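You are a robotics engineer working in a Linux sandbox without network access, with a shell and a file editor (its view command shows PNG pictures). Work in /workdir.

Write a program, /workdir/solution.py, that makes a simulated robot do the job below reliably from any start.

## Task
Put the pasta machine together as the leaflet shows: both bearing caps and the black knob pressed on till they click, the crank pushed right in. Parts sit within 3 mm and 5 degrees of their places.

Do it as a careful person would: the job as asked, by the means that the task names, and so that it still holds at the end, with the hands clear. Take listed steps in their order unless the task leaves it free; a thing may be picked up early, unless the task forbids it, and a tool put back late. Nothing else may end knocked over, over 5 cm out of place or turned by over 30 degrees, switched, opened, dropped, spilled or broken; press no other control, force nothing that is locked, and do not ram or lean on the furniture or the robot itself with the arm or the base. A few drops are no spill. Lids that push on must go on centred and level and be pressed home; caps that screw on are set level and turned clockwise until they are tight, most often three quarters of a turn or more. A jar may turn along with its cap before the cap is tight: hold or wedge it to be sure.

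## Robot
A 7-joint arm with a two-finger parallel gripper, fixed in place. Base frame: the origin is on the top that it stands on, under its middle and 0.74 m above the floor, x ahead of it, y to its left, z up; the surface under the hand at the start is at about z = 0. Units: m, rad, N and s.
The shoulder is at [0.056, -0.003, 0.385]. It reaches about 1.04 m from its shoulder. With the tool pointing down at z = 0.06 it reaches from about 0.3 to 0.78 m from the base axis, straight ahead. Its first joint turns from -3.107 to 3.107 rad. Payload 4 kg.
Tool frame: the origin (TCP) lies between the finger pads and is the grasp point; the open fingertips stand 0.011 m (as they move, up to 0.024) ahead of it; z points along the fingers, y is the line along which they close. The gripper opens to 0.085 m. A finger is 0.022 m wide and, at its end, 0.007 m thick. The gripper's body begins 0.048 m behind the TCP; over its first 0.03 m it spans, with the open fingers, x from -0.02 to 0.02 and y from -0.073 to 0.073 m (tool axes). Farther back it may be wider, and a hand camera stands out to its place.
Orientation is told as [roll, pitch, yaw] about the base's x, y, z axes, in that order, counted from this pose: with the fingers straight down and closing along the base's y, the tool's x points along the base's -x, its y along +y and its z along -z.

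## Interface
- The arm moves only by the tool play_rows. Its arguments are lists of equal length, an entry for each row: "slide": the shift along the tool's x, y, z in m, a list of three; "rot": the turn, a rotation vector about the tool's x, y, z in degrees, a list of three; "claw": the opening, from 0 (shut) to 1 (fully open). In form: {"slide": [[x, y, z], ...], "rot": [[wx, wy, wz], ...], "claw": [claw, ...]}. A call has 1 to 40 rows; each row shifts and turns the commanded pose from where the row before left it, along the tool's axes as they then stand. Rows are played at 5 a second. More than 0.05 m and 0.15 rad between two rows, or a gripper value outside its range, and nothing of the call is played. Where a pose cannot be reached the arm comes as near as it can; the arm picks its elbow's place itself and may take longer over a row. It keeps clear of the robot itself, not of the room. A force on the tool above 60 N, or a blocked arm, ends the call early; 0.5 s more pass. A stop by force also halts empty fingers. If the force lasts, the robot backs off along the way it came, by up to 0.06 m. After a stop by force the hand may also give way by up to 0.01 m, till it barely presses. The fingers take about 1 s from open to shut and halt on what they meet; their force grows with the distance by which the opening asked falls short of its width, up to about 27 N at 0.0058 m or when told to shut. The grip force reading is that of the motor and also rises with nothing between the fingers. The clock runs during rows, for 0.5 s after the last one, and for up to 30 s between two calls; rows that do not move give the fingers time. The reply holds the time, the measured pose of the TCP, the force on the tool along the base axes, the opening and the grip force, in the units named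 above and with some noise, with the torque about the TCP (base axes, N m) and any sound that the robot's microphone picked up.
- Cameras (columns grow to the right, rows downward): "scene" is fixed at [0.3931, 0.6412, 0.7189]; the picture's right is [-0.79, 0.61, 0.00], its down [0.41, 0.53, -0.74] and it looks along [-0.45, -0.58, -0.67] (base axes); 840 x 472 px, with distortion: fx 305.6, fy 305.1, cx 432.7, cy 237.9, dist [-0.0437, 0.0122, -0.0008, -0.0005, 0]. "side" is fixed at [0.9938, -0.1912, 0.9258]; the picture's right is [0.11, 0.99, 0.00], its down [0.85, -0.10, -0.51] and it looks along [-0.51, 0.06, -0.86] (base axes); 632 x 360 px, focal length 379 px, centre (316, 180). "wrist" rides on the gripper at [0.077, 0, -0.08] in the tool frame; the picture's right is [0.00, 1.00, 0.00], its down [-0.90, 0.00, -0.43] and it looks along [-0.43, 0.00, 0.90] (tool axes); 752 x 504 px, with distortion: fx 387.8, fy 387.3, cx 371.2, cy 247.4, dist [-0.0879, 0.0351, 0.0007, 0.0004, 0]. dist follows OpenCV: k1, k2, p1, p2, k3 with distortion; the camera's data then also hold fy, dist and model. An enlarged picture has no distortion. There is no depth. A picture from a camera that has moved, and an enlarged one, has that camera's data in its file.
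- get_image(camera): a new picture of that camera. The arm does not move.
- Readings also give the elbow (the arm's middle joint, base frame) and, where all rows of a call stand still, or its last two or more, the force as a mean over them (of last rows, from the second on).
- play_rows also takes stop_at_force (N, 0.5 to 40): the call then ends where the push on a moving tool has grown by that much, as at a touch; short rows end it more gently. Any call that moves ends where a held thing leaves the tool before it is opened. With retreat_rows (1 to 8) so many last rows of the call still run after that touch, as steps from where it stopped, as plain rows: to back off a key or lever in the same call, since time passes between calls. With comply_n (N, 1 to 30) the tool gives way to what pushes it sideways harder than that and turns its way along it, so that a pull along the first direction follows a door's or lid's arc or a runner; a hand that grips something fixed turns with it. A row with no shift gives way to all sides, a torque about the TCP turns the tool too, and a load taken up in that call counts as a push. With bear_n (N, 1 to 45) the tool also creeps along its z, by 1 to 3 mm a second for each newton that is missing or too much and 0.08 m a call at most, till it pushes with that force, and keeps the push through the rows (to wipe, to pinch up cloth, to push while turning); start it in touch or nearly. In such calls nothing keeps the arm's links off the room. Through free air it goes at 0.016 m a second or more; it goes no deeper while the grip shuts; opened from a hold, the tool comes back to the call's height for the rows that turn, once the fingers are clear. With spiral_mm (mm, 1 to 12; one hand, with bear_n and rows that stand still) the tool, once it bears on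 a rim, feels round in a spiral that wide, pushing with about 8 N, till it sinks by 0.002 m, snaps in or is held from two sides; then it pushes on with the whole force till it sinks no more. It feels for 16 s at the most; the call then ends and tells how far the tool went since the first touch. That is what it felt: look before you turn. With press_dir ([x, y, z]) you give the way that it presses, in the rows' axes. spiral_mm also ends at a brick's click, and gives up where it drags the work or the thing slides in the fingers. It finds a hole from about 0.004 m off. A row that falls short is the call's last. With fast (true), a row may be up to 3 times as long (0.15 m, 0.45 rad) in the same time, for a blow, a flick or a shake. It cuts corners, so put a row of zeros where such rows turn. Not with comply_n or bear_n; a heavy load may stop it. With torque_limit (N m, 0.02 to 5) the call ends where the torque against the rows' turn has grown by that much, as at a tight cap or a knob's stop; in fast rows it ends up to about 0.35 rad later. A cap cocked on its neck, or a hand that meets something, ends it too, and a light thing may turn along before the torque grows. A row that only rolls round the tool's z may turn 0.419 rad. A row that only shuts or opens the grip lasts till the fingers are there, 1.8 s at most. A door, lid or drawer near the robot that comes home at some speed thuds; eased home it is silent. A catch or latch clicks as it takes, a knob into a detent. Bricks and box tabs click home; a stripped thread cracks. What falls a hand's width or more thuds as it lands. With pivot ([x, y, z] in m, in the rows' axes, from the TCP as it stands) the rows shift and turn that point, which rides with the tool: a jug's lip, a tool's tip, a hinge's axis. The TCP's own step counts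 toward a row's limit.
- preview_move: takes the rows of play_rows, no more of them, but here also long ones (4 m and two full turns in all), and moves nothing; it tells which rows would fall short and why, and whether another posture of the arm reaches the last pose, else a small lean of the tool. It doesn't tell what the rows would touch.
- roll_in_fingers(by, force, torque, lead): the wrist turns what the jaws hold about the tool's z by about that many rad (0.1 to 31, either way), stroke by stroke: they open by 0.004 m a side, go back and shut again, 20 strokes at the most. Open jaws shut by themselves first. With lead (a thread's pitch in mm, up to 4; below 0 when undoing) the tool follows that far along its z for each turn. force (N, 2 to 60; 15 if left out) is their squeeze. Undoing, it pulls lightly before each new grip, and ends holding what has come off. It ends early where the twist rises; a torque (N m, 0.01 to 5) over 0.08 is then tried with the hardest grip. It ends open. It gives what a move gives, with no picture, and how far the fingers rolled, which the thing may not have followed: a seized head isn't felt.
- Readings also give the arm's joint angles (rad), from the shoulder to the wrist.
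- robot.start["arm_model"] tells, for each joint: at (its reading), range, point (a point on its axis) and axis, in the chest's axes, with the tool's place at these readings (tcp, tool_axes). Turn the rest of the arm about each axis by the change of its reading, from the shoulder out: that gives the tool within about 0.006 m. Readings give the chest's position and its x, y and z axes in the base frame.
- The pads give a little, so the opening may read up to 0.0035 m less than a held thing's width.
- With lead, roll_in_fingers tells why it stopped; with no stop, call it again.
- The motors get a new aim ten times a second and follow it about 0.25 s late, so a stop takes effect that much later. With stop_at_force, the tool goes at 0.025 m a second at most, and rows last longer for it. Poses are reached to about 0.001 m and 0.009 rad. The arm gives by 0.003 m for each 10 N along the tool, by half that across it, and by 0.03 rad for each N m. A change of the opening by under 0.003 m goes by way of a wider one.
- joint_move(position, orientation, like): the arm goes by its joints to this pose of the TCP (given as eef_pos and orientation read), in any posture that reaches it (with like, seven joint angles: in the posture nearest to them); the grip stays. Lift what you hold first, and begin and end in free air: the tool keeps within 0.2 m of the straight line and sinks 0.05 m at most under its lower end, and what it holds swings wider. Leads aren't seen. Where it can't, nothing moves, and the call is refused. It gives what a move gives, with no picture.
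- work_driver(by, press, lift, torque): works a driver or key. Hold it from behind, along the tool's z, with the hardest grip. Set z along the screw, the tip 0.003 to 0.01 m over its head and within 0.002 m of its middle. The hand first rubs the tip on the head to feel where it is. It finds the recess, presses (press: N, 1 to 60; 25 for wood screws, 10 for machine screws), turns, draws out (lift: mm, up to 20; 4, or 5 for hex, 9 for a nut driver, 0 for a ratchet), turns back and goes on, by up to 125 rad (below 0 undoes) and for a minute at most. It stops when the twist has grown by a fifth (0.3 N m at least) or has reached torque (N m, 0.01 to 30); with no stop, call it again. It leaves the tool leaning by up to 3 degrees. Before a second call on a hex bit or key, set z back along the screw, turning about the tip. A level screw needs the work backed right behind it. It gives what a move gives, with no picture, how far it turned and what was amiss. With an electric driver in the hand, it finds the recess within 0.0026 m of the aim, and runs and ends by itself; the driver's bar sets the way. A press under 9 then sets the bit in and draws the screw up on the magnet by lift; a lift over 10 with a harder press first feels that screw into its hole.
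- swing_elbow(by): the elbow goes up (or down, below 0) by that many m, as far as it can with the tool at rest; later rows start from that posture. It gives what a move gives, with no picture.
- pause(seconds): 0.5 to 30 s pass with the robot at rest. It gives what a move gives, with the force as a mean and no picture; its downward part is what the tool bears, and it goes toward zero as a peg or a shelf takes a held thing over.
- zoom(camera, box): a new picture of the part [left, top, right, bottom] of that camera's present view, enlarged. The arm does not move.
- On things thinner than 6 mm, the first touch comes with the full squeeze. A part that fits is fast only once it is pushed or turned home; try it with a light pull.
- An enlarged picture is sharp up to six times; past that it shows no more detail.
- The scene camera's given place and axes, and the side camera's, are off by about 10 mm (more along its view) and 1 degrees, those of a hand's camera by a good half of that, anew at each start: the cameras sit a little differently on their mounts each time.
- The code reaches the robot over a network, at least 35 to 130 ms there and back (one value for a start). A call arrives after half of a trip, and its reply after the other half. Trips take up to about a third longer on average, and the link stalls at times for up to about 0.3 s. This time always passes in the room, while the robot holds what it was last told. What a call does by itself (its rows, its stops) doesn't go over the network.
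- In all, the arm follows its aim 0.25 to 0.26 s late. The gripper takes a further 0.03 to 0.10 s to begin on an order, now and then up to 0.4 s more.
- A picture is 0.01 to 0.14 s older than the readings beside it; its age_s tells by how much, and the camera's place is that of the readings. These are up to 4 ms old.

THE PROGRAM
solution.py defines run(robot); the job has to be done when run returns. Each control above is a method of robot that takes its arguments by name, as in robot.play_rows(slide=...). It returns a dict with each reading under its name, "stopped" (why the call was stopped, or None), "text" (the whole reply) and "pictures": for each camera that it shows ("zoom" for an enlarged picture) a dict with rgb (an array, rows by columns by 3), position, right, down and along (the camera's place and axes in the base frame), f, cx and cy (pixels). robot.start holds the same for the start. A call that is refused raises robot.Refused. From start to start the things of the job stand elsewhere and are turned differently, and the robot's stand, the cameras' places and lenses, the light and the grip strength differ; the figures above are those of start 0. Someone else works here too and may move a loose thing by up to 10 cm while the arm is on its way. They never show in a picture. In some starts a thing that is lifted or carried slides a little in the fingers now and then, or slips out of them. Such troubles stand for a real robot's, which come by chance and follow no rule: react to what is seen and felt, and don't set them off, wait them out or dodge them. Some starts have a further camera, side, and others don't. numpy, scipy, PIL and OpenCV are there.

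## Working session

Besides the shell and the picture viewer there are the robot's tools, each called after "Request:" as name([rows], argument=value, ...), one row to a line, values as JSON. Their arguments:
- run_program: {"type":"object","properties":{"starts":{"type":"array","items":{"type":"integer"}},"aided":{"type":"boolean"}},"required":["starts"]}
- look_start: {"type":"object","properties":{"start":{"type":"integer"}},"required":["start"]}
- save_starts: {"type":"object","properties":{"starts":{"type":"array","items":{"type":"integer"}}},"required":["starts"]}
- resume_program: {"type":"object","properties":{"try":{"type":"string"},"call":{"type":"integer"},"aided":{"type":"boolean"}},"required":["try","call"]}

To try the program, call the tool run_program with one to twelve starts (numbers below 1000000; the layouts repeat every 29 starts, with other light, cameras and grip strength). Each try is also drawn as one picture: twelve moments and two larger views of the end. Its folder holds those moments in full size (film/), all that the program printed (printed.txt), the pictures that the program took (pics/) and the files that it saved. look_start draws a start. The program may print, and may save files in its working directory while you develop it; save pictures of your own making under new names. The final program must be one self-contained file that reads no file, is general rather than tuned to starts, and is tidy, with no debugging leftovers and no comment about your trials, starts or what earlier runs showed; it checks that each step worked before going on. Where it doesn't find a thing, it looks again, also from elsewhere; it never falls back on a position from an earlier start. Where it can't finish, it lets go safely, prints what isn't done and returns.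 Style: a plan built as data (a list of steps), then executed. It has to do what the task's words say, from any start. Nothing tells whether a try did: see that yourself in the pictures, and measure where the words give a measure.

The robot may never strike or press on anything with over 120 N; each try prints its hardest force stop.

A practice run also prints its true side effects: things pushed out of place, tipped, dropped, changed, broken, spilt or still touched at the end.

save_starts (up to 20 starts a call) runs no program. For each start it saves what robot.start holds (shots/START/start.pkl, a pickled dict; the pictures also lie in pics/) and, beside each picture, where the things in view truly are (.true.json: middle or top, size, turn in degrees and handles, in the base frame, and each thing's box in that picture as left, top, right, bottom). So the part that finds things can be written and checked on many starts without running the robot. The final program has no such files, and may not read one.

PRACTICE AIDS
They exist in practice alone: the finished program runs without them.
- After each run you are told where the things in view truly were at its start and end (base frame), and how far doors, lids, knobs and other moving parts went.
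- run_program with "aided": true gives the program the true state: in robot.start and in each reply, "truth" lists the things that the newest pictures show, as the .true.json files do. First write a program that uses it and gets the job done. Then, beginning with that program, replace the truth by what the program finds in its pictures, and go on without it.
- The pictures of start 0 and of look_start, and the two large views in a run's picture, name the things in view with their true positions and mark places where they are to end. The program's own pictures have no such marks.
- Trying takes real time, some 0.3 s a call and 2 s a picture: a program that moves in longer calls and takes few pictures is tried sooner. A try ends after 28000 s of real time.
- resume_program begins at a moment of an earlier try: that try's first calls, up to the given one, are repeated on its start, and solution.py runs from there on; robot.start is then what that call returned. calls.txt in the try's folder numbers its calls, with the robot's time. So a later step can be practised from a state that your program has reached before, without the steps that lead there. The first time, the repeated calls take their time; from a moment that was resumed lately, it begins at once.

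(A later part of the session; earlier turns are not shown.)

```bash
cd /workdir && cat src/60_plan.py src/70_job.py
```

```text
# ---------------------------------------------------------------- the plan

@dataclass(frozen=True, eq=False)
class Kind:
    """A sort of part: how it looks, how it may lie, and how the fingers hold it."""
    name: str
    shape: Shape
    width: float                   # between the pads, mm
    hold: tuple                    # middle of the patch that the pads press on, mm
    depth: float                   # how far below that the fingertips may go, mm
    tilt: float = 15               # the tilt of the hand that shows the held part best, degrees
    headings: tuple = (0, 180)     # on which sides of the part the camera may stand, degrees
    offsets: tuple = (0,)          # other holds along the part, mm
    rests: tuple = (np.eye(4),)    # how it lies ready on the table, then how else it may lie there
    twins: tuple = (0, 180)        # turns about its z that leave it looking the same, degrees
    spin: int = None               # the axis about which its turn does not matter


@dataclass(frozen=True, eq=False)
class Step:
    title: str
    kind: Kind
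    seat: np.ndarray               # the part's place in the frame's axes
    gates: tuple                   # how far from there it enters narrow places, mm
    slack: float = 8               # how far the fingers open there, mm
    leans: tuple = (np.eye(4),)    # how it may be held against that place when the fingers let go
    way: tuple = (0, 0, 1)         # the side that it comes from
    press: tuple = None            # finger gap and height for pressing on it, mm
    clicks: bool = False


ALL_ROUND = tuple(range(0, 360, 30))
CRANK_LYING = shift(z=5.1) @ turn(Y, -4.8) @ turn(X, -2.4)
CRANK_OVERTURNED = shift(z=5.1) @ turn(Y, -4.8) @ turn(X, 182.4)
TRAY = Kind('crumb tray', tray_shape(), 56, (0, 0, 15), 7, offsets=(0, 6, 12))
SCRAPER = Kind('scraper', scraper_shape(), 16, (0, 0, 6), 4.5, tilt=5, offsets=(5,))
ROLLER = Kind('steel roller', roller_shape(), 25, (0, 0, 0), 7, tilt=10, rests=(shift(z=20.2), shift(z=12.5)), spin=X)
CAP = Kind('bearing cap', cap_shape(), 54, (0, 0, 23), 6.5, tilt=0,
           rests=(np.eye(4), shift(x=-21, z=7.6) @ turn(Y, 90), shift(x=21, z=7.6) @ turn(Y, -90)))
HOPPER = Kind('hopper', hopper_shape(), 54, (0, 0, 45), 18)
LID = Kind('hopper lid', lid_shape(), 21.8, (0, 0, 25), 12, tilt=10)
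NOODLE = Kind('noodle attachment', noodle_shape(), 48, (0, 0, 37), 8)
CRANK = Kind('crank', crank_shape(), 10, (35, 0, 0), 6, tilt=0, rests=(CRANK_LYING, CRANK_OVERTURNED), twins=(0,))
KNOB = Kind('gap knob', knob_shape(), 32, (0, 0, 12), 7, tilt=0, headings=ALL_ROUND, twins=ALL_ROUND, spin=Z)
PLAINEST_FIRST = TRAY, LID, NOODLE, HOPPER, ROLLER, SCRAPER, KNOB, CAP, CRANK

ON_PIN_TIPS = shift(z=27 + 12) @ turn(X, 19) @ shift(z=-27)
ARM_RAISED = tuple(shift(x=6) @ turn(X, side * angle) for angle in (90, 75, 60, 45) for side in (1, -1))
PLAN = [
    Step('crumb tray between the rails', TRAY, shift(0, 0, 10.1), (105, 3)),
    Step('rear scraper into its slots', SCRAPER, shift(0, 13.5, 65.9), (49,), slack=6, press=(0, 16.4)),
    Step('front scraper into its slots', SCRAPER, shift(0, -13.5, 65.9), (49,), slack=4, press=(0, 16.4)),
    Step('rear roller into its slots', ROLLER, shift(0, 13.5, 95), (32,), slack=6, press=(0, 12.5)),
    Step('front roller into its slots', ROLLER, shift(0, -13.5, 95), (32,), slack=5, press=(0, 12.5),
         leans=(turn(X, 48), turn(X, 55))),
    Step('left bearing cap on till it clicks', CAP, shift(-84.1, 0, 100.9), (13.5,), press=(30, 30), clicks=True),
    Step('right bearing cap on till it clicks', CAP, shift(84.1, 0, 100.9), (13.5,), press=(30, 30), clicks=True),
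    Step('hopper onto the pins of the caps', HOPPER, shift(0, 0, 113), (12,)),
    Step('lid onto the hopper', LID, shift(0, 0, 152.2), (7,), press=(0, 32)),
    Step('noodle attachment onto the front pins', NOODLE, shift(0, -72, 40), (6,), slack=6, press=(0, 37),
         leans=(ON_PIN_TIPS,)),
    Step('crank right into its socket', CRANK, shift(101, -13.5, 95) @ turn(X, -90), (18,), way=(1, 0, 0),
         leans=ARM_RAISED),
    Step('knob on till it clicks', KNOB, shift(-125, 0, 94.6), (12,), press=(0, 19.6), clicks=True),
]

# ---------------------------------------------------------------- carrying it out

FRAME, LEAFLET, STAND = frame_shape(), leaflet_shape(), stand_shape()
ON_TABLE = spread(6, 6, 0.2, 0.1, 0.1, 4)
IN_HAND = spread(5, 0.7, 5, 1.5, 8, 1.5)
HELD_STILL = spread(0.5, 0.5, 0.3, 0.4, 0.3, 0.4)
SEATED = spread(3, 3, 3, 2, 2, 2)
FRAME_VIEWS = [[((0, -15, 60), 35, 15, 420), ((0, -15, 60), -20, 0, 290), ((0, -15, 60), -75, 10, 330)],
               [((0, -40, 50), -70, -20, 170), ((-90, 0, 100), -120, 0, 150), ((90, -10, 100), -120, 0, 150),
                ((90, -10, 100), 70, 10, 140), ((-90, 0, 100), 70, 10, 140), ((0, -40, 50), 120, -20, 180)]]


@dataclass(eq=False)
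class Part:
    kind: Kind
    pose: np.ndarray
    fitted: bool = False


def note(*words):
    pass


@functools.cache
def hand_skin(gap):
    return skin(hand_solids(gap))


def grip_on(kind, heading, tilt, offset):
    """The tool's pose in the part's axes."""
    t = np.radians(tilt)
    past = (kind.depth - 11 * abs(np.sin(t))) / np.cos(t)
    return (shift(*kind.hold) @ turn(Z, heading) @ shift(x=offset) @ TOOL_DOWN @ turn(Y, tilt)
            @ shift(z=past - finger_reach(kind.width)))


class Job:
    def __init__(self, robot):
        self.robot, self.arm = robot, Arm(robot)
        self.mount = np.eye(4)
        self.frame = self.leaflet = None
        self.parts = []
        self.held = self.in_hand = None

    # -------- what is where

    def scenery(self, without=None):
        things = [(FRAME, self.frame), (LEAFLET, self.leaflet), (STAND, np.eye(4))]
        things += [(part.kind.shape, part.pose) for part in self.parts if part not in (without, self.held)]
        return [(shape, T) for shape, T in things if T is not None]

    def photo(self):
        data = self.robot.get_image(camera='wrist')['pictures']['wrist']
        return Picture(data, self.arm.tool, self.arm.gap, self.mount)

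    def clearance(self, T, gap, without=None, load=False):
        """How far the hand at this pose, and with `load` what it holds, stays from everything else, in mm."""
        points = hand_skin(round(gap))
        if load and self.held:
            points = np.vstack([points, carry(self.in_hand, self.held.kind.shape.skin)])
        points = carry(T, points)
        lowest = points[:, 2].min()
        least = min(lowest + 5 * MM * (lowest > 0), 30 * MM)
        for shape, where in self.scenery(without):
            margin = 8 * MM if shape is LEAFLET else 0
            least = shape.distance(carry(inv(where), points), least + margin) - margin
        return least / MM

    # -------- moving about

    def travel(self, goal):
        """Goes up, across and down to the goal, as low as is safely clear of everything."""
        def room(poses):
            return min(self.clearance(T, self.arm.gap, load=True) for T in poses)
        start = self.arm.aim
        leaving, arriving = (min(room([T]) - 3, 6) for T in (start, goal))
        if arriving < -2:
            raise Trouble('there is no room for the hand')
        for height in (0.0, 0.09, 0.12, 0.15, 0.18, 0.21, 0.24, 0.28, 0.33, 0.40):
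            a, b = raised(start, height), raised(goal, height)
            up, across, down = straight(start, a), swung(a, b), straight(b, goal)
            if room([a, b]) >= 15 and room(across) >= 15 and room(up) >= leaving and room(down) >= arriving:
                note('travel', height, len(across))
                self.arm.go(up + across + down)
                self.arm.raise_elbow()
                return
        raise Trouble('there is no clear way')

    def step_to(self, goal, step=15):
        self.arm.go(straight(self.arm.aim, goal, step, 4))

    def view_of(self, target, heading, tilt, distance):
        """The tool pose whose camera looks at the target, standing on its `heading` side."""
        return (pose(target) @ turn(Z, heading) @ TOOL_DOWN @ turn(Y, tilt - 25.4) @ shift(z=-distance)
                @ turn(Y, 25.4) @ pose(-CAMERA_AT))

    def measure_frame(self):
        """Views the frame from afar and from close by, which also tells how the hand's camera is mounted."""
        pictures = []
        for views in FRAME_VIEWS:
            for target, heading, tilt, distance in views:
                target = carry(self.frame, np.array(target) * MM)
                outward = np.degrees(np.arctan2(*(target - SHOULDER)[1::-1]))
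                poses = (self.view_of(target, outward + heading, tilt, distance + more) for more in (0, 25, 50, 100))
                for T in itertools.islice((T for T in poses if reachable(T) and self.clearance(T, 85) > 14), 1):
                    self.travel(T)
                    pictures.append(self.photo())
            self.frame, self.mount, support = calibrate(pictures, FRAME, self.frame, self.mount)
            note('frame', len(pictures), self.frame, to_vector(self.mount), support)

    # -------- picking up

    def choose_grip(self, step, part):
        """The grip and the seat that suit both picking the part up and putting it in."""
        kind, options = part.kind, []
        for heading, tilt, offset in itertools.product(kind.headings, range(-35, 40, 5), kind.offsets):
            grip = grip_on(kind, heading, tilt, offset)
            if not within_reach(part.pose @ grip):
                continue
            for twin, (rank, lean) in itertools.product(kind.twins, enumerate(step.leans)):
                seat = self.frame @ step.seat @ lean @ turn(Z, twin)
                if within_reach(seat @ grip) and reachable(pose(self.frame[:3, :3] @ step.way * 0.03) @ seat @ grip):
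                    cost = abs(tilt - kind.tilt) / 10 + abs(offset) / 10 + rank + strain(part.pose @ grip) + strain(seat @ grip)
                    options.append((cost, len(options), grip, seat))
        best = None
        for cost, _, grip, seat in sorted(options):
            if best and cost >= best[0]:
                break
            room = min(self.clearance(part.pose @ grip, kind.width + 12, part),
                       self.clearance(seat @ grip, kind.width + step.slack, part) + 2)
            cost += max(0, 5 - room)
            if room > 0 and (not best or cost < best[0]):
                best = cost, room, grip, seat
        if not best:
            raise Trouble('there is no way to hold it')
        note('grip', best[:2], best[2], joints_for(part.pose @ best[2]), joints_for(best[3] @ best[2]))
        return best[2:]

    def look_at(self, part):
        """Takes a picture and brings the pose of a part on the table up to date."""
        picture, others = self.photo(), self.scenery(part)
        axes = pose(carry(part.pose, part.kind.shape.corners.mean(0)))
        part.pose, support = refine([picture], part.kind.shape, part.pose, others, axes, ON_TABLE)
        note('look', part, support, picture)

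    def pick(self, step, part):
        kind = part.kind
        grip, seat = self.choose_grip(step, part)
        self.arm.fingers(85)
        self.travel(raised(pose(UP * 0.10) @ part.pose @ grip, 0))
        self.look_at(part)
        self.arm.fingers(min(85, kind.width + 14))
        self.arm.settle(pose(UP * (kind.depth + 20) * MM) @ part.pose @ grip, 1.0)
        self.look_at(part)
        if self.arm.play(straight(self.arm.aim, part.pose @ grip, 4), stop_at_force=6):
            note('met', to_vector(inv(part.pose @ grip) @ self.arm.tool), self.arm.force)
            if apart(self.arm.tool, part.pose @ grip)[0] > 2.5:
                raise Trouble('the fingers met something on the way down')
        else:
            self.arm.settle(part.pose @ grip, 0.8, 2)
        self.arm.fingers(0)
        note('closed', self.arm.gap, self.arm.reply['grasp_force'], self.arm.force, to_vector(inv(part.pose @ grip) @ self.arm.tool))
        if abs(self.arm.gap - kind.width + 1.5) > 4:
            raise Trouble('the fingers did not close on it')
        self.held, self.in_hand = part, inv(self.arm.tool) @ part.pose
        self.step_to(pose(UP * 0.03) @ self.arm.aim, 8)
        self.look_at_held()
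        return seat

    # -------- putting in

    def look_at_held(self):
        """Takes a picture and brings the pose of the part in the fingers up to date."""
        picture, part, tool = self.photo(), self.held, self.arm.tool
        before, others = tool @ self.in_hand, self.scenery()
        axes = pose(carry(before, np.array(part.kind.hold) * MM), tool[:3, :3])
        still, firm = refine([picture], part.kind.shape, before, others, axes, HELD_STILL, wide=False)
        slid, loose = refine([picture], part.kind.shape, before, others, axes, IN_HAND)
        part.pose, support = (slid, loose) if loose > firm + 0.06 else (still, firm)
        note('held', part, picture, firm, to_vector(inv(axes) @ still @ inv(before) @ axes), loose, to_vector(inv(axes) @ slid @ inv(before) @ axes), self.arm.gap, self.arm.force)
        self.in_hand = inv(tool) @ part.pose
        return picture

    def put_in(self, step, seat):
        way = self.frame[:3, :3] @ step.way

        def out(distance):
            return pose(way * distance * MM) @ seat @ inv(self.in_hand)

        def distance():
            return (self.arm.tool @ self.in_hand - seat)[:3, 3] @ way / MM

        def error():
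            T = inv(self.frame) @ self.arm.tool @ self.in_hand; S = inv(self.frame) @ seat
            return np.r_[(T - S)[:3, 3], to_vector(T @ inv(S))[3:]]

        def feel_to(goal, pace):
            return self.arm.play(straight(self.arm.aim, out(goal), pace, 1), stop_at_force=7)

        self.travel(out(step.gates[0] + 14))
        picture = self.look_at_held()
        local, support = refine([picture], FRAME, self.frame, [*self.scenery()[3:], (self.held.kind.shape, self.held.pose)], self.frame, spread(2, 2, 0.05, 0.01, 0.01, 0.5))
        note('local', to_vector(inv(self.frame) @ local), support)
        for gate in step.gates:
            for attempt in range(4):
                feel_to(gate + 4, 4)
                self.look_at_held()
                self.arm.settle(out(gate + 2))
                note('settled', error())
                before = self.in_hand
                feel_to(gate - 4, 1.2)
                note('entered', error(), self.arm.force, self.arm.reply['text'])
                self.look_at_held()
                if apart(before, self.in_hand)[1] < 1.5 and distance() < max(gate - 2.5, 1):
                    break
            else:
                raise Trouble('it does not go in')
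        if distance() > 5:
            feel_to(3, 4)
        feel_to(-2.5, 1)
        note('down', error(), self.arm.force, self.arm.reply['text'])
        self.look_at_held()
        note('at', error())

    def let_go(self, step):
        part = self.held
        self.arm.fingers(part.kind.width + step.slack)
        note('open', self.arm.gap, self.arm.force, self.arm.reply['text'])
        self.held, part.pose, part.fitted = None, self.frame @ step.seat, True
        self.arm.go(straight(self.arm.aim, self.arm.aim @ shift(z=-20), 7))
        return part

    def press_home(self, step):
        gap, height = step.press
        self.arm.fingers(gap)
        top = self.arm.aim.copy()
        top[:3, 3] = carry(self.frame @ step.seat, UP * height * MM) - top[:3, 2] * finger_reach(gap) * MM
        self.arm.settle(pose(UP * 0.010) @ top, 1, 1)
        self.arm.play(straight(self.arm.aim, pose(UP * -0.024) @ top, 1), stop_at_force=40)
        note('press', to_vector(inv(top) @ self.arm.tool), self.arm.force, self.arm.reply['text'])
        self.step_to(pose(UP * 0.012) @ top)

    def push_crank_in(self, step, part):
        """Takes the hanging crank at its bend, which sets its arm upright, lifts it level and pushes it right in."""
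        seat = self.frame @ step.seat
        self.inspect(step, part)
        hanging = part.pose @ turn(X, -np.degrees(to_vector(inv(seat) @ part.pose)[3]))
        grips = [shift(52, 18, 0) @ turn(X, -90) @ turn(Z, heading) @ turn(Y, tilt) @ shift(z=-finger_reach(10))
                 for heading in (0, 180) for tilt in (-10, 0, 10, 20, -20)]
        grip = min((T for T in grips if within_reach(hanging @ T) and self.clearance(seat @ T, 40, part) > 3), key=lambda T: strain(hanging @ T))
        self.travel(pose(UP * 0.05) @ hanging @ grip)
        self.arm.fingers(40)
        self.arm.play(straight(self.arm.aim, hanging @ grip, 4), stop_at_force=6)
        self.arm.settle(hanging @ grip)
        self.arm.fingers(0)
        note('regrip', self.arm.gap, self.arm.force, self.arm.reply['text'], inv(self.frame) @ hanging)
        self.held, self.in_hand = part, inv(self.arm.tool) @ hanging
        depth = (inv(seat) @ hanging)[X, 3] / MM
        self.arm.settle(seat @ shift(x=depth) @ inv(self.in_hand), 0.5, 2)
        note('level', inv(self.frame) @ self.arm.tool @ self.in_hand, self.arm.force)
        self.arm.play(straight(self.arm.aim, seat @ shift(x=-6) @ inv(self.in_hand), 0.7), stop_at_force=8)
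        note('pushed', inv(self.frame) @ self.arm.tool @ self.in_hand, self.arm.force, self.arm.reply['text'])
        self.look_at_held()
        note('pushed', inv(self.frame) @ self.arm.tool @ self.in_hand)
        self.let_go(step)

    def look_from(self, target, views):
        """A picture of the target from the first of these views (heading, tilt, distance) that can be had."""
        for view in views:
            T = self.view_of(target, *view)
            if reachable(T) and self.clearance(T, 85) > 15:
                self.travel(T)
                return self.photo()
        raise Trouble('there is no place to look from')

    def inspect(self, step, part):
        seat = self.frame @ step.seat
        self.travel(raised(self.arm.aim, max(self.arm.aim[2, 3] + 0.035, 0.15)))
        self.arm.fingers(85)
        middle = carry(seat, part.kind.shape.corners.mean(0))
        front = np.degrees(np.arctan2(*-self.frame[1::-1, 1]))
        pictures = [self.photo(), self.look_from(middle, [(front + h, t, d) for d in (180, 220, 260) for t in (-20, -10) for h in (0, 25, -25)])]
        for picture in pictures:
            T, support = refine([picture], part.kind.shape, seat, self.scenery(part), seat, SEATED)
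            note('single', Part(part.kind, T), support, picture, to_vector(inv(seat) @ T))
        part.pose, support = refine(pictures, part.kind.shape, seat, self.scenery(part), seat, SEATED)
        note('seated', part, support, to_vector(inv(seat) @ part.pose))

    def do(self, step):
        part = min((p for p in self.parts if p.kind is step.kind and not p.fitted), key=lambda p: norm(p.pose[:3, 3]))
        seat = self.pick(step, part)
        self.arm.clicked = False
        self.put_in(step, seat)
        self.let_go(step)
        if step.press and not self.arm.clicked:
            self.press_home(step)
        if step.kind is CRANK:
            self.push_crank_in(step, part)
        self.inspect(step, part)
```

```bash
cd /workdir && cat dev/dbg.py dev/t1.py dev/r.py dev/o.py dev/x1.py tmp/off.py tmp/f1.py tmp/ed.py tmp/sh.py
```

```text
import pickle, os, time
np.set_printoptions(precision=2, suppress=True, linewidth=200)
LOG=open('log.txt','w'); COUNT=[0]; JOB=[None]
def fmt(w):
    if isinstance(w,np.ndarray) and w.shape==(4,4): return '<%s %s>'%(w[:3,3]*1e3,Rotation.from_matrix(w[:3,:3]).as_euler('xyz',degrees=True))
    if isinstance(w,np.ndarray) and w.shape==(6,) and np.abs(w[:3]).max()<0.2: return '[%s %s]'%(w[:3]*1e3,np.degrees(w[3:]))
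    if isinstance(w,(float,np.floating)): return '%.2f'%w
    if isinstance(w,tuple): return '('+' '.join(fmt(x) for x in w)+')'
    if isinstance(w,Part): return w.kind.name+fmt(w.pose)
    if isinstance(w,str) and 'eef_pos' in w: return ' | '.join(l for l in w.split('\n') if l.split(':')[0] not in ('time_s','eef_pos','orientation','contact_force','torque','finger_gap','grasp_force','joint angles','elbow','chest position','chest axes','mean force') and not l.startswith('joints allow')).replace('the force on the tool changed by as much as was asked; the commanded pose now lies on the row\'s line, as far along as the tool got','TOUCH')[:400]
    return str(w)
def note(*words):
    job=JOB[0]; out=[]
    for w in words:
        if isinstance(w,Picture):
            im=(255*(w.rgb[:,:,::-1]/255.)**0.7).astype(np.uint8).copy()
            im[w.free==0]//=2
            for p in words:
                if isinstance(p,Part):
                    pts,_,_=outline_in(w,p.kind.shape,p.pose,[(s,T) for s,T in job.scenery(p) if s is not p.kind.shape],0.002)
                    for q in w.project(pts): cv2.circle(im,tuple((q*16).astype(int)),11,(0,255,0),-1,cv2.LINE_AA,4)
            COUNT[0]+=1; cv2.putText(im,'%d %s'%(COUNT[0],words[0]),(5,20),0,0.6,(0,255,255),2)
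            cv2.imwrite('o%03d.jpg'%COUNT[0],im,[cv2.IMWRITE_JPEG_QUALITY,88]); out.append('#%d'%COUNT[0])
        else: out.append(fmt(w))
    if words[0] in ('closed','settled'): out.append(str(np.array(job.arm.reply['joint angles'])))
    print('%4d %.0fs'%(CALLS[0],job.arm.reply['time_s']),*out,file=LOG,flush=True)
CALLS=[0]
class Spy:
    def __init__(s,robot): s.robot=robot; s.start=robot.start; s.Refused=robot.Refused; s.truth=robot.start.get('truth'); s.pics=[]
    def __getattr__(s,name):
        f=getattr(s.robot,name)
        def g(**k):
            r=f(**k); CALLS[0]+=1
            if r.get('truth'): s.truth=r['truth']
            if name=='get_image' and JOB[0]:
                j=JOB[0]; d=dict(r['pictures'][k['camera']]); d['rgb']=cv2.imencode('.jpg',d['rgb'],[cv2.IMWRITE_JPEG_QUALITY,95])[1]
                s.pics.append(dict(call=CALLS[0],data=d,tool=j.arm.tool,gap=j.arm.gap,truth=r.get('truth'),mount=j.mount,frame=j.frame,held=j.held and j.held.kind.name,in_hand=j.in_hand))
            return r
        return g
KINDS={k.name:k for k in (TRAY,SCRAPER,ROLLER,CAP,HOPPER,LID,NOODLE,CRANK,KNOB)}
def from_truth(t):
    c=np.array(t['centre']); yaw=t['yaw']; base=pose([c[0],c[1],0])
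    if t['name']=='pasta machine frame': return base@turn(Z,yaw)@shift(8.8,20)
    if t['name']=='leaflet': return base@turn(Z,yaw)@shift(0,-96.5)
    if t['name']=='crank': return base@turn(Z,yaw)@shift(-62.8,-36.4)@CRANK.ready
    if t['name']=='steel roller': return base@turn(Z,yaw+90)@ROLLER.ready
    return base@turn(Z,yaw)
def seed(job,truth):
    job.frame=from_truth(dict(name='pasta machine frame',centre=[0.455,-0.1725],yaw=135))
    for t in truth:
        if t['name'] in KINDS: job.parts.append(Part(KINDS[t['name']],from_truth(t)))
        elif t['name']=='leaflet': job.leaflet=from_truth(t)
        elif t['name']=='pasta machine frame': job.frame=from_truth(t)
def state(job):
    return dict(mount=job.mount,frame=job.frame,leaflet=job.leaflet,parts=[(p.kind.name,p.pose,p.fitted) for p in job.parts],aim=job.arm.aim,claw=job.arm.claw,held=job.held and job.parts.index(job.held),in_hand=job.in_hand)
def restore(job,d):
    job.mount,job.frame,job.leaflet=d['mount'],d['frame'],d['leaflet']; job.parts=[Part(KINDS[n],T,f) for n,T,f in d['parts']]
    job.arm.aim,job.arm.claw=d['aim'],d['claw']; job.in_hand=d['in_hand']
    job.held=None if d['held'] is None else job.parts[d['held']]
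def checkpoint(job,tag):
    pickle.dump(state(job),open('state_%s.pkl'%tag,'wb')); note('=== state',tag)
_look=Job.look_at
def look_at(job,part):
    job.photo()
    c=[from_truth(t) for t in job.robot.truth if t['name']==part.kind.name]
    if c:
        T=min(c,key=lambda T:norm(T[:2,3]-part.pose[:2,3]))
        if norm(T[:2,3]-part.pose[:2,3])>0.008: note('MOVED',part,T); part.pose=T; raise Trouble('out of sight')
    _look(job,part)
Job.look_at=look_at

def refind(job,spy,part):
    job.held=None; job.arm.fingers(85)
    job.step_to(raised(job.arm.aim,0.28)); job.photo()
    c=[t for t in spy.truth if t['name']==part.kind.name]; note('truth',c)
    c=[t for t in c if t['foot_top_z'][0]<0.012]
    if not c: raise Trouble('lost')
    part.pose=min((from_truth(t) for t in c),key=lambda T:norm(T[:2,3]-job.arm.tool[:2,3]))
ORDER=range(12)
def run(robot):
    spy=Spy(robot); job=Job(spy); JOB[0]=job
    truth=list(spy.truth); job.frame=None
    try:
        job.step_to(raised(job.arm.aim,0.42)); job.arm.raise_elbow()
        for bearing,r,distance in [(0,0.38,680),(-40,0.40,560),(25,0.40,560)]:
            job.travel(job.view_of(SHOULDER*[1,1,0]+r*turn(Z,bearing)[:3,0],bearing,25,distance)); job.photo()
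            truth+=[t for t in spy.truth if not any(t['name']==u['name'] and norm(np.subtract(t['centre'],u['centre']))<0.015 for u in truth)]
        seed(job,truth)
        job.measure_frame()
        for i,step in [(i,PLAN[i]) for i in ORDER]:
            checkpoint(job,i); note('STEP',step.title,[(t['name'],carry(inv(job.frame),np.array(t['centre']))*1e3,t['yaw'],t['tilt']) for t in spy.truth if i and t['name'] in (PLAN[i-1].kind.name,'pasta machine frame')])
            for k in range(3):
                try: job.do(step); break
                except Trouble as e:
                    note('TROUBLE',e,inv(job.frame)@job.arm.tool,job.arm.reply['text']); print('TROUBLE',step.title,e)
                    if k==2: raise
                    if job.held and 'left the tool' in str(e): refind(job,spy,job.held)
                    elif not job.held and ('fingers' in str(e) or 'sight' in str(e)):
                        part=min((p for p in job.parts if p.kind is step.kind and not p.fitted), key=lambda p: norm(p.pose[:3, 3]),default=None)
                        if not part: raise
                        refind(job,spy,part)
                    else: raise
        checkpoint(job,'end')
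    except Trouble as e: note('TROUBLE',e); print('GAVE UP',e)
    finally: pickle.dump(spy.pics,open('pics.pkl','wb'))
def run(robot):
    spy=Spy(robot); job=Job(spy); JOB[0]=job
    restore(job,pickle.load(open(STATE,'rb')))
    try:
        for i in ORDER:
            step=PLAN[i]; note('STEP',step.title); job.do(step); checkpoint(job,i+1); note(spy.truth and [t for t in spy.truth if t['name'] in (step.kind.name,'pasta machine frame')])
    except Trouble as e: note('TROUBLE',e); print('TROUBLE',e)
    finally: pickle.dump(spy.pics,open('pics.pkl','wb'))
ORDER=[10,11]; STATE='/workdir/runs/015_start0/state_10.pkl'
def jm(job,q):
    T=tool_at(np.array(q)); R=Rotation.from_matrix((T@turn(Y,180))[:3,:3]).as_euler('xyz')
    like=[q[0],q[1],0,q[2],q[3],q[4],q[5]]
    t0=job.arm.reply['time_s']; q0=np.array(job.arm.reply['joint angles'])
    try: job.arm.read(job.robot.joint_move(position=T[:3,3].tolist(),orientation=R.tolist(),like=[float(v) for v in like]))
    except job.robot.Refused as e: print('refused',e); return
    job.arm.aim=T
    print('%.1f s'%(job.arm.reply['time_s']-t0),np.array(like),np.array(job.arm.reply['joint angles']),'maxdq %.2f'%np.abs(q0-job.arm.reply['joint angles']).max(),fmt(to_vector(inv(T)@job.arm.tool)),fmt(job.arm.reply['text']))
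def run(robot):
    spy=Spy(robot); job=Job(spy); JOB[0]=job
    print(robot.start['joint angles'])
    for q in [[-0.5,0.3,1.7,0,1.1,0.5],[0.3,0.3,1.7,0,1.1,-2.0],[0.3,0.5,1.9,0.1,0.6,2.5],[-0.8,0.5,2.1,1.3,0.7,-1.6],[-0.6,0.5,2.1,0,0.05,-1.6],[-0.5,0.55,2.1,0,0.15,-1.5],[-0.2,0.9,1.2,-1.3,0.9,0.6]]:
        jm(job,q)
        job.arm.go([job.arm.aim]); print('   ',fmt(to_vector(inv(job.arm.aim)@job.arm.tool)),np.array(job.arm.reply['joint angles']),job.arm.reply['elbow'])
import sys,glob,pickle,os; sys.path.insert(0,'/workdir'); os.chdir('/workdir/tmp')
exec(''.join(open(f).read() for f in sorted(glob.glob('/workdir/src/[1-7]*.py')))+open('/workdir/dev/dbg.py').read())
def folder(run): return '/workdir/runs/%s_start%s'%(run.split('_')[0],run.split('_')[1].replace('start',''))
def load(run):
    d=folder(run); return pickle.load(open(d+'/pics.pkl','rb'))
def pic(e,mount=None):
    d=dict(e['data']); d['rgb']=cv2.imdecode(d['rgb'],1)
    return Picture(d,e['tool'],e['gap'],e['mount'] if mount is None else mount)
def draw(p,things,others=(),text=''):
    im=(255*(p.rgb[:,:,::-1]/255.)**0.7).astype(np.uint8).copy()
    for shape,T in things:
        pts,_,_=outline_in(p,shape,T,others,0.002)
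        for q in p.project(pts): cv2.circle(im,tuple((q*16).astype(int)),11,(0,255,0),-1,cv2.LINE_AA,4)
    cv2.putText(im,text,(5,20),0,0.6,(0,255,255),2); return im
def sheet(ims,name='a',cols=2,size=(752,504)):
    ims=[cv2.resize(i,size,interpolation=cv2.INTER_AREA) for i in ims]
    while len(ims)%cols: ims.append(ims[0]*0)
    cv2.imwrite('/workdir/tmp/%s.png'%name,np.vstack([np.hstack(ims[i:i+cols]) for i in range(0,len(ims),cols)]))
class Fake: pass
def offline(run,tag):
    d=folder(run)
    r=Fake(); r.start=pickle.load(open('/workdir/shots/0/start.pkl','rb')); job=Job(r); JOB[0]=job
    restore(job,pickle.load(open(d+'/state_%s.pkl'%tag,'rb'))); return job
from off import *
import time
def truths(L):
    out=[]
    for e in L[:12]:
        out+=[t for t in e['truth'] if not any(t['name']==u['name'] and norm(np.subtract(t['centre'],u['centre']))<0.015 for u in out)]
    return out
for s in sys.argv[1:]:
    L=load('019_%s'%s); tr=truths(L); t0=time.time()
    ps=[pic(e) for e in L[:3]]; tint=table_tint(ps[0])
    def report(name,found):
        c=[from_truth(t) for t in tr if t['name']==name]
        T=found[0][3] if found else None
        err=min(((norm(T[:2,3]-U[:2,3])*1e3,np.degrees(to_vector(inv(U)@T)[5])) for U in c),default=(-1,-1)) if found else None
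        print(s,'%-20s'%name,fmt(err),[fmt(f[1:3]) for f in found[:3]],'%.1fs'%(time.time()-t0)); return T
    sv=Survey(ps,tint,[(STAND,np.eye(4))])
    F=report('pasta machine frame',sv.find(FRAME,[np.eye(4)])); sv.account_for(FRAME,F)
    Lf=report('leaflet',sv.find(LEAFLET,[np.eye(4)]))
    mount=L[13]['mount']; ps=[pic(e,mount) for e in L[:5]]; F=L[13]['frame']
    sv=Survey(ps,tint,[(STAND,np.eye(4)),(FRAME,F)])
    Lf=report('leaflet',sv.find(LEAFLET,[np.eye(4)]));  sv.account_for(LEAFLET,Lf)
    for k in (TRAY,LID,NOODLE,HOPPER,ROLLER,ROLLER,SCRAPER,SCRAPER,KNOB,CAP,CAP,CRANK):
        T=report(k.name,sv.find(k.shape,[np.eye(4) if k.ready is None else k.ready],360 if k is CRANK else 180))
        if T is not None: sv.account_for(k.shape,T)
import ast,os
os.chdir('/workdir')
def put(path,name,new,cls=None):
    s=open(path).read(); body=ast.parse(s).body
    if cls: body=[n for n in body if getattr(n,'name','')==cls][0].body
    fn=[n for n in body if getattr(n,'name','')==name][0]
    L=s.split('\n'); L[fn.lineno-1-len(getattr(fn,'decorator_list',[])):fn.end_lineno]=new.strip('\n').split('\n') if new else []
    open(path,'w').write('\n'.join(L))
def sub(path,a,b,count=1):
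    s=open(path).read(); assert a in s,a; open(path,'w').write(s.replace(a,b) if count==0 else s.replace(a,b,count))
S,V,A,F,P,J=['src/%s.py'%n for n in ('20_shapes','30_vision','40_arm','50_find','60_plan','70_job')]
import sys,glob,cv2,numpy as np
d='/workdir/runs/%s_start%s'%(sys.argv[1].split('_')[0],sys.argv[1].split('_')[1].replace('start',''))
ims=[cv2.imread('%s/o%03d.jpg'%(d,int(a))) for a in sys.argv[2:]]
ims=[cv2.resize(i,(752,504)) for i in ims]
while len(ims)%2: ims.append(ims[0]*0)
cv2.imwrite('/workdir/tmp/a.png',np.vstack([np.hstack(ims[i:i+2]) for i in range(0,len(ims),2)]))
```

```bash
cd /workdir && ls runs/019_start0 | head -30; ls runs/019_start0/film; ls shots | tr '\n' ' '; sed -n 1,60p runs/019_start0/log.txt | cut -c1-330
```

```text
calls.txt
film
film.png
log.txt
o001.jpg
o002.jpg
o003.jpg
o004.jpg
o005.jpg
o006.jpg
o007.jpg
o008.jpg
o009.jpg
o010.jpg
o011.jpg
o012.jpg
o013.jpg
o014.jpg
o015.jpg
o016.jpg
o017.jpg
o018.jpg
o019.jpg
o020.jpg
o021.jpg
o022.jpg
o023.jpg
o024.jpg
o025.jpg
o026.jpg
00_0s.png
01_31s.png
02_74s.png
03_96s.png
04_128s.png
05_169s.png
06_226s.png
07_281s.png
08_348s.png
09_434s.png
10_572s.png
11_703s.png
0 1 10 11 12 13 14 15 16 17 18 19 2 20 21 22 23 24 25 26 27 28 3 4 5 6 7 8 9    1 1s travel 0.00 38
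   3 10s travel 0.00 12
   5 13s travel 0.00 18
   7 18s travel 0.00 15
   9 22s travel 0.00 13
  12 27s travel 0.00 13
  15 32s frame 3 <[ 435.83 -180.67    0.01] [  0.    -0.   135.02]> [[  1.09  -2.37 -11.16] [ 0.36  0.28 -0.36]] 0.89
  15 32s travel 0.00 10
  17 35s travel 0.15 16
  20 41s travel 0.00 9
  22 44s travel 0.00 42
  26 58s travel 0.15 8
  28 61s travel 0.18 15
  30 66s frame 9 <[ 435.23 -180.43   -0.09] [ -0.     0.03 135.04]> [[  1.56  -2.58 -10.43] [ 0.31  0.24 -0.38]] 0.77
  30 66s === state 0
  30 66s STEP crumb tray between the rails []
  30 66s grip (2.99 7.99) <[ 3.4   0.   29.76] [180. -10.   0.]> [ 0.19  0.9   2.09  0.47  0.29 -2.75] [-0.48  0.94  1.8   0.09  0.57 -2.92]
  31 68s travel 0.15 16
  34 73s look crumb tray<[391.06 100.63   0.06] [  0.     0.01 141.62]> 0.94 #1
  39 77s look crumb tray<[391.29 100.32   0.06] [  0.    -0.05 141.54]> 0.78 #2
  44 84s closed 56.00 26.40 [ 0.1 -0.3  0.9] [[ 0.16 -0.47 -0.46] [-0.01  0.04  0.04]] [ 0.01  0.93 -0.24  2.08  0.23  0.28  2.08]
  46 85s held crumb tray<[390.08  99.89  30.31] [  0.08  -0.26 141.52]> #3 0.82 [[-0.09 -0.59 -0.49] [0.07 0.1  0.03]] 0.85 [[-0.06 -0.63 -1.06] [0.12 0.03 0.06]] 56.00 [ 1.3  0.2 -0.2]
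  46 85s travel 0.18 13
  48 90s held crumb tray<[ 434.7  -180.43  129.68] [  0.37   0.19 134.97]> #4 0.87 [[-0.46  0.13 -0.21] [0.01 0.07 0.01]] 0.88 [[ 0.98  0.13 -0.13] [ 0.   -0.01  0.02]] 56.00 [-1.1  0.  -0.1]
  48 90s local [[0.01 0.17 0.01] [-0.    0.   -0.04]] 0.78
  50 92s held crumb tray<[ 434.25 -180.82  120.55] [  0.38   0.24 134.98]> #5 0.88 [[-0.05 -0.02 -0.18] [ 0.01 -0.05 -0.01]] 0.85 [[ 1.43 -0.01 -0.16] [-0.03 -0.37 -0.04]] 56.00 [-0.6  0.2 -0.1]
  55 96s settled [[  0.41   0.54 106.62] [-0.18  0.09 -0.1 ]] [-0.69  0.74 -0.31  1.79  0.2   0.81  2.65]
  56 98s entered [[ -0.36   0.61 101.  ] [ 0.38 -0.2  -0.06]] [ 0.2  0.6 -1. ] 
  57 98s held crumb tray<[ 434.87 -181.08  111.15] [  0.38  -0.07 134.93]> #6 0.83 [[ 0.14 -0.1  -0.12] [-0.01 -0.1   0.05]] 0.83 [[ 0.15 -0.11 -0.26] [-0.18 -0.32  0.01]] 56.00 [ 0.2  0.6 -1. ]
  59 103s held crumb tray<[ 434.56 -182.15   15.5 ] [  0.49  -0.09 134.92]> #7 0.88 [[-0.25  0.    0.21] [-0.   -0.09  0.03]] 0.85 [[ 1.91 -0.    0.82] [ 0.12 -0.16  0.05]] 56.00 [-0.5  0.3  1.2]
  62 106s settled [[0.39 0.2  4.79] [ 0.21 -0.01 -0.06]] [-0.64  0.95 -0.24  1.79  0.25  0.6   2.62]
  63 107s entered [[ 0.17 -0.28  0.58] [ 0.1  -0.12 -0.08]] [-0.8  0.4  2.9] 
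  64 107s held crumb tray<[ 434.41 -179.05   10.9 ] [ -0.33  -0.32 134.88]> #8 0.78 [[ 0.33 -0.05  0.06] [0.01 0.02 0.01]] 0.88 [[ 1.36  0.   -0.06] [-0.43  0.23  0.01]] 56.00 [-0.8  0.4  2.9]
  65 109s down [[ 1.29 -0.52  0.89] [-0.16 -0.24 -0.07]] [-1.3  0.7  6.3] 
  66 109s held crumb tray<[ 434.71 -178.98   10.78] [ -0.19  -0.12 135.06]> #9 0.87 [[0.1  0.12 0.14] [-0.01 -0.09 -0.09]] 0.88 [[0.13 0.11 0.23] [-0.1  -0.24 -0.12]] 56.00 [-1.3  0.7  6.3]
  66 109s at [[ 1.39 -0.65  0.77] [-0.18 -0.15  0.02]]
  67 110s open 63.90 [-0.1 -0.5 -0.4] 
  68 111s travel 0.09 4
  71 114s travel 0.00 24
  73 120s single crumb tray<[ 435.65 -182.14   10.19] [  1.04  -1.46 136.84]> 0.75 #10 [[-1.51  0.92  0.17] [ 1.06 -1.47  1.82]]
  73 120s single crumb tray<[ 435.66 -178.9    10.84] [ -0.71  -0.   135.03]> 0.76 #11 [[ 0.78 -1.38  0.82] [-0.71 -0.03 -0.01]]
  73 120s seated crumb tray<[ 435.18 -179.17   10.46] [ -0.61   0.21 135.25]> 0.81 [[ 0.92 -0.85  0.44] [-0.61  0.18  0.21]]
  73 120s === state 1
  73 120s STEP rear scraper into its slots [('crumb tray', array([ 1.16, -0.84, 20.09]), 135.0, 0), ('pasta machine frame', array([ -8.06, -19.93,  58.08]), 135.0, 0)]
  73 120s grip (0.76 6.50) <[-3.22 -0.   26.37] [180.  -5. 180.]> [-0.39  1.3   0.81 -0.04  0.95  0.37] [-0.46  0.74  2.06 -0.11  0.26  0.43]
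  74 122s travel 0.15 20
  78 129s look scraper<[ 703.03 -269.9    -0.01] [ -0.     0.01 137.92]> 0.68 #12
  82 133s look scraper<[ 703.18 -269.84   -0.11] [  0.     0.04 137.91]> 0.63 #13
  86 138s closed 16.00 26.70 [-0.3  0.8  0.2] [[0.14 0.41 0.17] [ 0.   -0.05 -0.01]] [-0.3   1.31  0.24  0.82 -0.25  0.96 -0.24]
  88 140s held scraper<[ 702.54 -270.22   30.4 ] [  0.02   0.15 137.82]> #14 0.52 [[-0.15  0.21  0.07] [-0.04  0.12  0.2 ]] 0.51 [[-0.05  0.16  1.39] [-0.12  1.13  0.25]] 16.00 [ 0.9  0.  -0.6]
  88 140s travel 0.18 14
  90 145s held scraper<[ 425.05 -189.01  129.02] [ -0.05   0.09 135.07]> #15 0.53 [[-0.18  0.1  -0.13] [ 0.09 -0.   -0.16]] 0.52 [[-0.2   0.11 -0.69] [ 0.18 -0.1  -0.17]] 16.00 [ 0.1 -0.7 -0.4]
  90 145s local [[ 0.29 -0.03 -0.03] [ 0.  0. -0.]] 0.87
  92 147s held scraper<[ 427.01 -190.01  119.21] [ -0.17   0.1  135.12]> #16 0.52 [[-0.01 -0.11 -0.09] [0.11 0.   0.07]] 0.53 [[-0.06 -0.09 -1.14] [ 0.32 -0.5   0.05]] 16.00 [ 0.1  0.1 -0.3]
  97 151s settled [[-0.24 -0.84 51.  ] [-0.16  0.07  0.08]] [-0.32  0.62  0.2   2.04 -0.23  0.42 -0.1 ]
  98 153s entered [[-0.59 -0.48 43.99] [-0.16  0.07  0.08]] [-0.5  0.5 -0.7] 
  99 153s held scraper<[ 426.5  -190.02  109.91] [ -0.22   0.1  135.11]> #17 0.51 [[ 0.08 -0.05 -0.09] [0.05 0.01 0.02]] 0.50 [[ 0.3  -0.05 -0.51] [0.03 0.52 0.03]] 16.00 [-0.5  0.5 -0.7]
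 101 157s down [[-0.66 -0.04  0.19] [-0.33  0.13 -0.03]] [-1.3  1.8  7.2] 
 102 157s held scraper<[ 426.   -190.69   66.01] [ -0.37   0.13 135.14]> #18 0.56 [[0.1  0.33 0.  ] [ 0.05 -0.03 -0.12]] 0.58 [[-0.02  0.34 -0.74] [ 0.23 -1.27 -0.15]] 16.00 [-1.3  1.8  7.2]
 102 157s at [[-0.76  0.29  0.2 ] [-0.37  0.1   0.09]]
```

View /workdir/start0/pics/000_side.png

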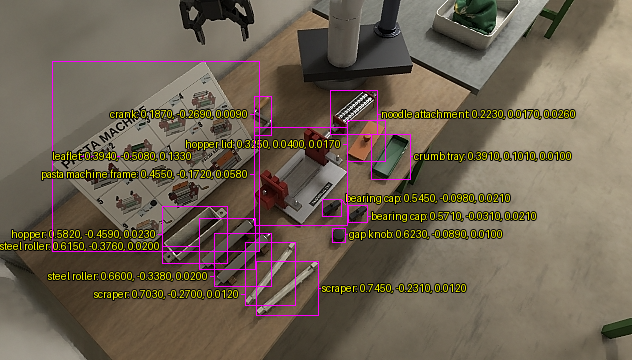

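View /workdir/runs/019_start0/film.png

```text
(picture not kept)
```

```bash
cd /workdir && grep -h "seated\|single" runs/019_start0/log.txt runs/019_start7/log.txt | sed 's/<[^>]*>//' | cut -c1-120; grep -h "press \|open " runs/019_start0/log.txt | cut -c1-300
```

```text
  73 120s single crumb tray 0.75 #10 [[-1.51  0.92  0.17] [ 1.06 -1.47  1.82]]
  73 120s single crumb tray 0.76 #11 [[ 0.78 -1.38  0.82] [-0.71 -0.03 -0.01]]
  73 120s seated crumb tray 0.81 [[ 0.92 -0.85  0.44] [-0.61  0.18  0.21]]
 109 169s single scraper 0.68 #19 [[-0.92  0.08  0.24] [0.41 0.16 0.12]]
 109 169s single scraper 0.88 #20 [[-0.94  0.84 -0.19] [ 2.68 -0.27 -0.32]]
 109 169s seated scraper 0.82 [[-0.76  0.3   0.04] [1.4  0.18 0.14]]
 141 213s single scraper 0.70 #28 [[ 0.2  -0.35  0.38] [0.5  0.29 0.01]]
 141 213s single scraper 0.86 #29 [[-0.01 -0.18 -0.04] [ 1.72 -0.08 -0.19]]
 141 213s seated scraper 0.80 [[ 0.16 -0.26 -0.09] [1.03 0.12 0.02]]
 178 258s single steel roller 0.95 #37 [[0.09 0.37 0.19] [-0.15  0.28  0.09]]
 178 258s single steel roller 1.00 #38 [[0.14 0.75 0.09] [-0.19 -0.56 -0.74]]
 178 258s seated steel roller 0.98 [[0.34 0.4  0.38] [-0.28  0.26  0.09]]
 215 304s single steel roller 0.93 #46 [[-0.27  0.33 -0.29] [0.08 0.3  0.18]]
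 215 304s single steel roller 0.81 #47 [[-0.17  0.65 -0.18] [-0.18 -0.05 -0.2 ]]
 215 304s seated steel roller 0.87 [[-0.19  0.31 -0.1 ] [1.29 0.27 0.16]]
 256 357s single bearing cap 0.98 #55 [[ 0.17  0.09 -0.78] [ 0.08  0.15 -0.39]]
 256 357s single bearing cap 0.95 #56 [[-0.18 -0.1  -0.53] [-0.5   0.39 -0.66]]
 256 357s seated bearing cap 0.97 [[-0.08 -0.1  -0.48] [-0.32  0.23 -0.59]]
 297 409s single bearing cap 0.96 #64 [[-0.44 -0.15 -0.76] [-0.18  0.27  0.06]]
 297 409s single bearing cap 0.97 #65 [[ 0.6  -1.32  0.7 ] [-0.15  0.1   0.43]]
 297 409s seated bearing cap 0.89 [[-0.53  0.1  -0.97] [0.34 1.1  0.36]]
 334 454s single hopper 0.92 #73 [[-0.05  0.14 -0.39] [ 0.14 -0.08 -0.1 ]]
 334 454s single hopper 0.96 #74 [[ 0.55  0.51 -0.16] [-0.07  0.07 -0.12]]
 334 454s seated hopper 0.93 [[0.14 0.13 0.1 ] [-0.03  0.06 -0.12]]
 371 507s single hopper lid 0.96 #82 [[ 0.5  -0.1   0.51] [-0.18  0.1   0.4 ]]
 371 507s single hopper lid 0.95 #83 [[ 0.99 -0.08  0.34] [0.27 0.18 0.46]]
 371 507s seated hopper lid 0.95 [[ 0.83 -0.03  0.26] [0.22 0.11 0.42]]
 402 549s single noodle attachment 0.82 #91 [[-0.58  2.53 -1.85] [2.06 0.5  0.23]]
 402 549s single noodle attachment 0.93 #92 [[-0.37  0.2   0.12] [-0.19  0.25  0.1 ]]
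 402 549s seated noodle attachment 0.87 [[-0.47  0.64 -0.28] [-0.12  0.02 -0.04]]
 442 623s single crank 0.81 #100 [[ 2.93  2.78 -0.22] [ 8.57 -1.03 -0.62]]
 442 623s single crank 0.89 #101 [[8.37 1.03 3.03] [ 5.76 -0.96  3.51]]
 442 623s seated crank 0.75 [[8.62 0.61 2.43] [ 6.19 -1.19  3.93]]
 464 659s single crank 0.84 #103 [[-2.37  0.26  0.08] [-0.96  0.15 -1.03]]
 464 659s single crank 0.86 #104 [[2.26 0.22 1.53] [-1.46  0.44  2.78]]
 464 659s seated crank 0.84 [[ 2.43 -0.86  0.02] [-0.87  0.25  3.02]]
 502 702s single gap knob 0.88 #112 [[-0.57  0.08  1.55] [-0.43  1.33 -0.26]]
 502 702s single gap knob 0.91 #113 [[ 0.09 -0.13 -0.15] [ 0.36  0.49 -0.  ]]
 502 702s seated gap knob 0.86 [[ 0.17 -0.07 -0.09] [-0.23  1.67  0.18]]
  72 119s single crumb tray 0.87 #10 [[ 1.01 -0.17  1.38] [ 0.45 -0.59  0.03]]
  72 119s single crumb tray 0.79 #11 [[ 0.24 -1.03  0.82] [-0.11 -0.09 -0.05]]
  72 119s seated crumb tray 0.80 [[ 0.56 -0.5   0.37] [ 0.09 -0.04  0.01]]
 109 168s single scraper 0.71 #19 [[-0.81 -0.56  0.33] [ 0.05 -0.03 -0.03]]
 109 168s single scraper 0.82 #20 [[-1.26 -0.21  0.21] [ 2.88 -0.39 -0.46]]
 109 168s seated scraper 0.81 [[-0.88 -0.35  0.03] [ 1.2   0.   -0.03]]
 144 213s single scraper 0.78 #28 [[ 0.81 -0.44 -0.11] [ 0.52 -0.28 -0.05]]
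 144 213s single scraper 0.83 #29 [[1.19 0.07 0.16] [ 2.29 -0.11 -0.16]]
 144 213s seated scraper 0.78 [[ 0.96 -0.24  0.28] [ 1.47 -0.03 -0.06]]
 180 256s single steel roller 0.95 #37 [[0.55 0.11 0.76] [-0.29  0.77  0.05]]
 180 256s single steel roller 0.83 #38 [[-0.21 -0.17  0.1 ] [-0.05 -0.5  -0.54]]
 180 256s seated steel roller 0.87 [[ 0.22  0.06 -0.04] [-0.41  0.03  0.08]]
 216 300s single steel roller 0.93 #46 [[-0.29  0.31 -0.12] [-0.04  0.14  0.08]]
 216 300s single steel roller 0.99 #47 [[-0.42  0.   -0.08] [-0.02  0.04  0.06]]
 216 300s seated steel roller 0.97 [[-0.49  0.26 -0.19] [-1.22 -0.06 -0.05]]
 258 354s single bearing cap 0.93 #55 [[-0.17  0.19 -0.43] [ 0.25  0.75 -0.17]]
 258 354s single bearing cap 0.99 #56 [[-0.12 -0.77  0.03] [-0.49  0.59  0.36]]
 258 354s seated bearing cap 0.96 [[-0.14  0.18 -0.61] [0.26 0.79 0.17]]
 298 404s single bearing cap 0.93 #64 [[-0.61 -0.13 -0.38] [ 0.05  1.17 -0.18]]
 298 404s single bearing cap 0.99 #65 [[ 0.01 -0.99  0.15] [-0.41  0.32  0.33]]
 298 404s seated bearing cap 0.94 [[-0.49 -0.05 -0.59] [0.26 1.28 0.27]]
 334 448s single hopper 0.92 #73 [[-0.16  0.3  -0.2 ] [ 0.27 -0.21  0.  ]]
 334 448s single hopper 0.95 #74 [[-0.39  0.04 -0.2 ] [0.09 0.05 0.1 ]]
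 334 448s seated hopper 0.94 [[-0.29  0.22 -0.27] [ 0.17 -0.08  0.01]]
 372 498s single hopper lid 0.92 #82 [[-0.78 -0.74  0.83] [-0.03  0.15  0.07]]
 372 498s single hopper lid 0.98 #83 [[-0.17 -0.79  0.43] [0.31 0.05 0.18]]
 372 498s seated hopper lid 0.95 [[-0.31 -0.7   0.34] [ 0.3  -0.02  0.13]]
 408 543s single noodle attachment 0.88 #91 [[-1.7  -0.71 -0.47] [-0.2   0.53  0.04]]
 408 543s single noodle attachment 0.81 #92 [[-0.44 -0.8   0.31] [-0.34  0.21  0.11]]
 408 543s seated noodle attachment 0.82 [[-0.59 -0.96  0.11] [-0.52 -0.09 -0.05]]
 446 605s single crank 0.92 #100 [[ 4.7   1.16 -0.99] [-0.32  0.33  2.66]]
 446 605s single crank 0.83 #101 [[5.2  0.22 1.2 ] [-1.5   0.51  3.11]]
 446 605s seated crank 0.89 [[ 5.39 -0.57  0.03] [-0.89  0.41  3.32]]
 469 642s single crank 0.89 #103 [[ 0.35  0.56 -0.27] [ 0.94 -0.29  1.65]]
 469 642s single crank 0.84 #104 [[1.68 0.34 1.65] [ 0.01 -0.12  2.59]]
 469 642s seated crank 0.85 [[ 1.93 -0.88 -0.2 ] [ 0.81 -0.31  2.88]]
 506 684s single gap knob 0.91 #112 [[-0.56  0.13  2.08] [-0.12  0.87 -0.28]]
 506 684s single gap knob 0.88 #113 [[ 0.14 -0.5   0.47] [-0.02  0.19 -0.13]]
 506 684s seated gap knob 0.85 [[ 0.4  -0.05  0.18] [-0.15  0.76 -0.22]]
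  67 110s open 63.90 [-0.1 -0.5 -0.4] 
 103 159s open 22.00 [ 0.4 -0.3  0.5] 
 135 203s open 19.20 [2.8 3.2 0. ] 
 172 248s open 31.20 [-0.2 -0.3  0.5] 
 209 295s open 29.90 [0.1 0.2 0.4] 
 246 337s open 62.10 [-1.  -0.7 -0.5] 
 250 348s press [[-0.12 -0.69  0.56] [-0.29  0.11  0.11]] [-1.   0.4  3.4] heard: snap | stopped in row 33: TOUCH
 287 390s open 61.90 [-0.3 -0.3  0.2] 
 291 400s press [[ 0.21 -0.89  0.37] [-0.08  0.12 -0.43]] [-0.1  0.3  2.4] heard: snap | stopped in row 28: TOUCH
 328 445s open 62.40 [-0.2 -0.1  0.9] 
 364 496s open 30.40 [-0.1 -0.2 -0.7] 
 396 540s open 53.40 [ 0.2 -0.4 -0.6] 
 435 612s open 18.00 [ 0.5 -0.1 -0.4] 
 458 649s open 18.10 [-0.2  0.4 -0.2] 
 496 694s open 39.80 [-0.7 -0.2  0.5] 
```

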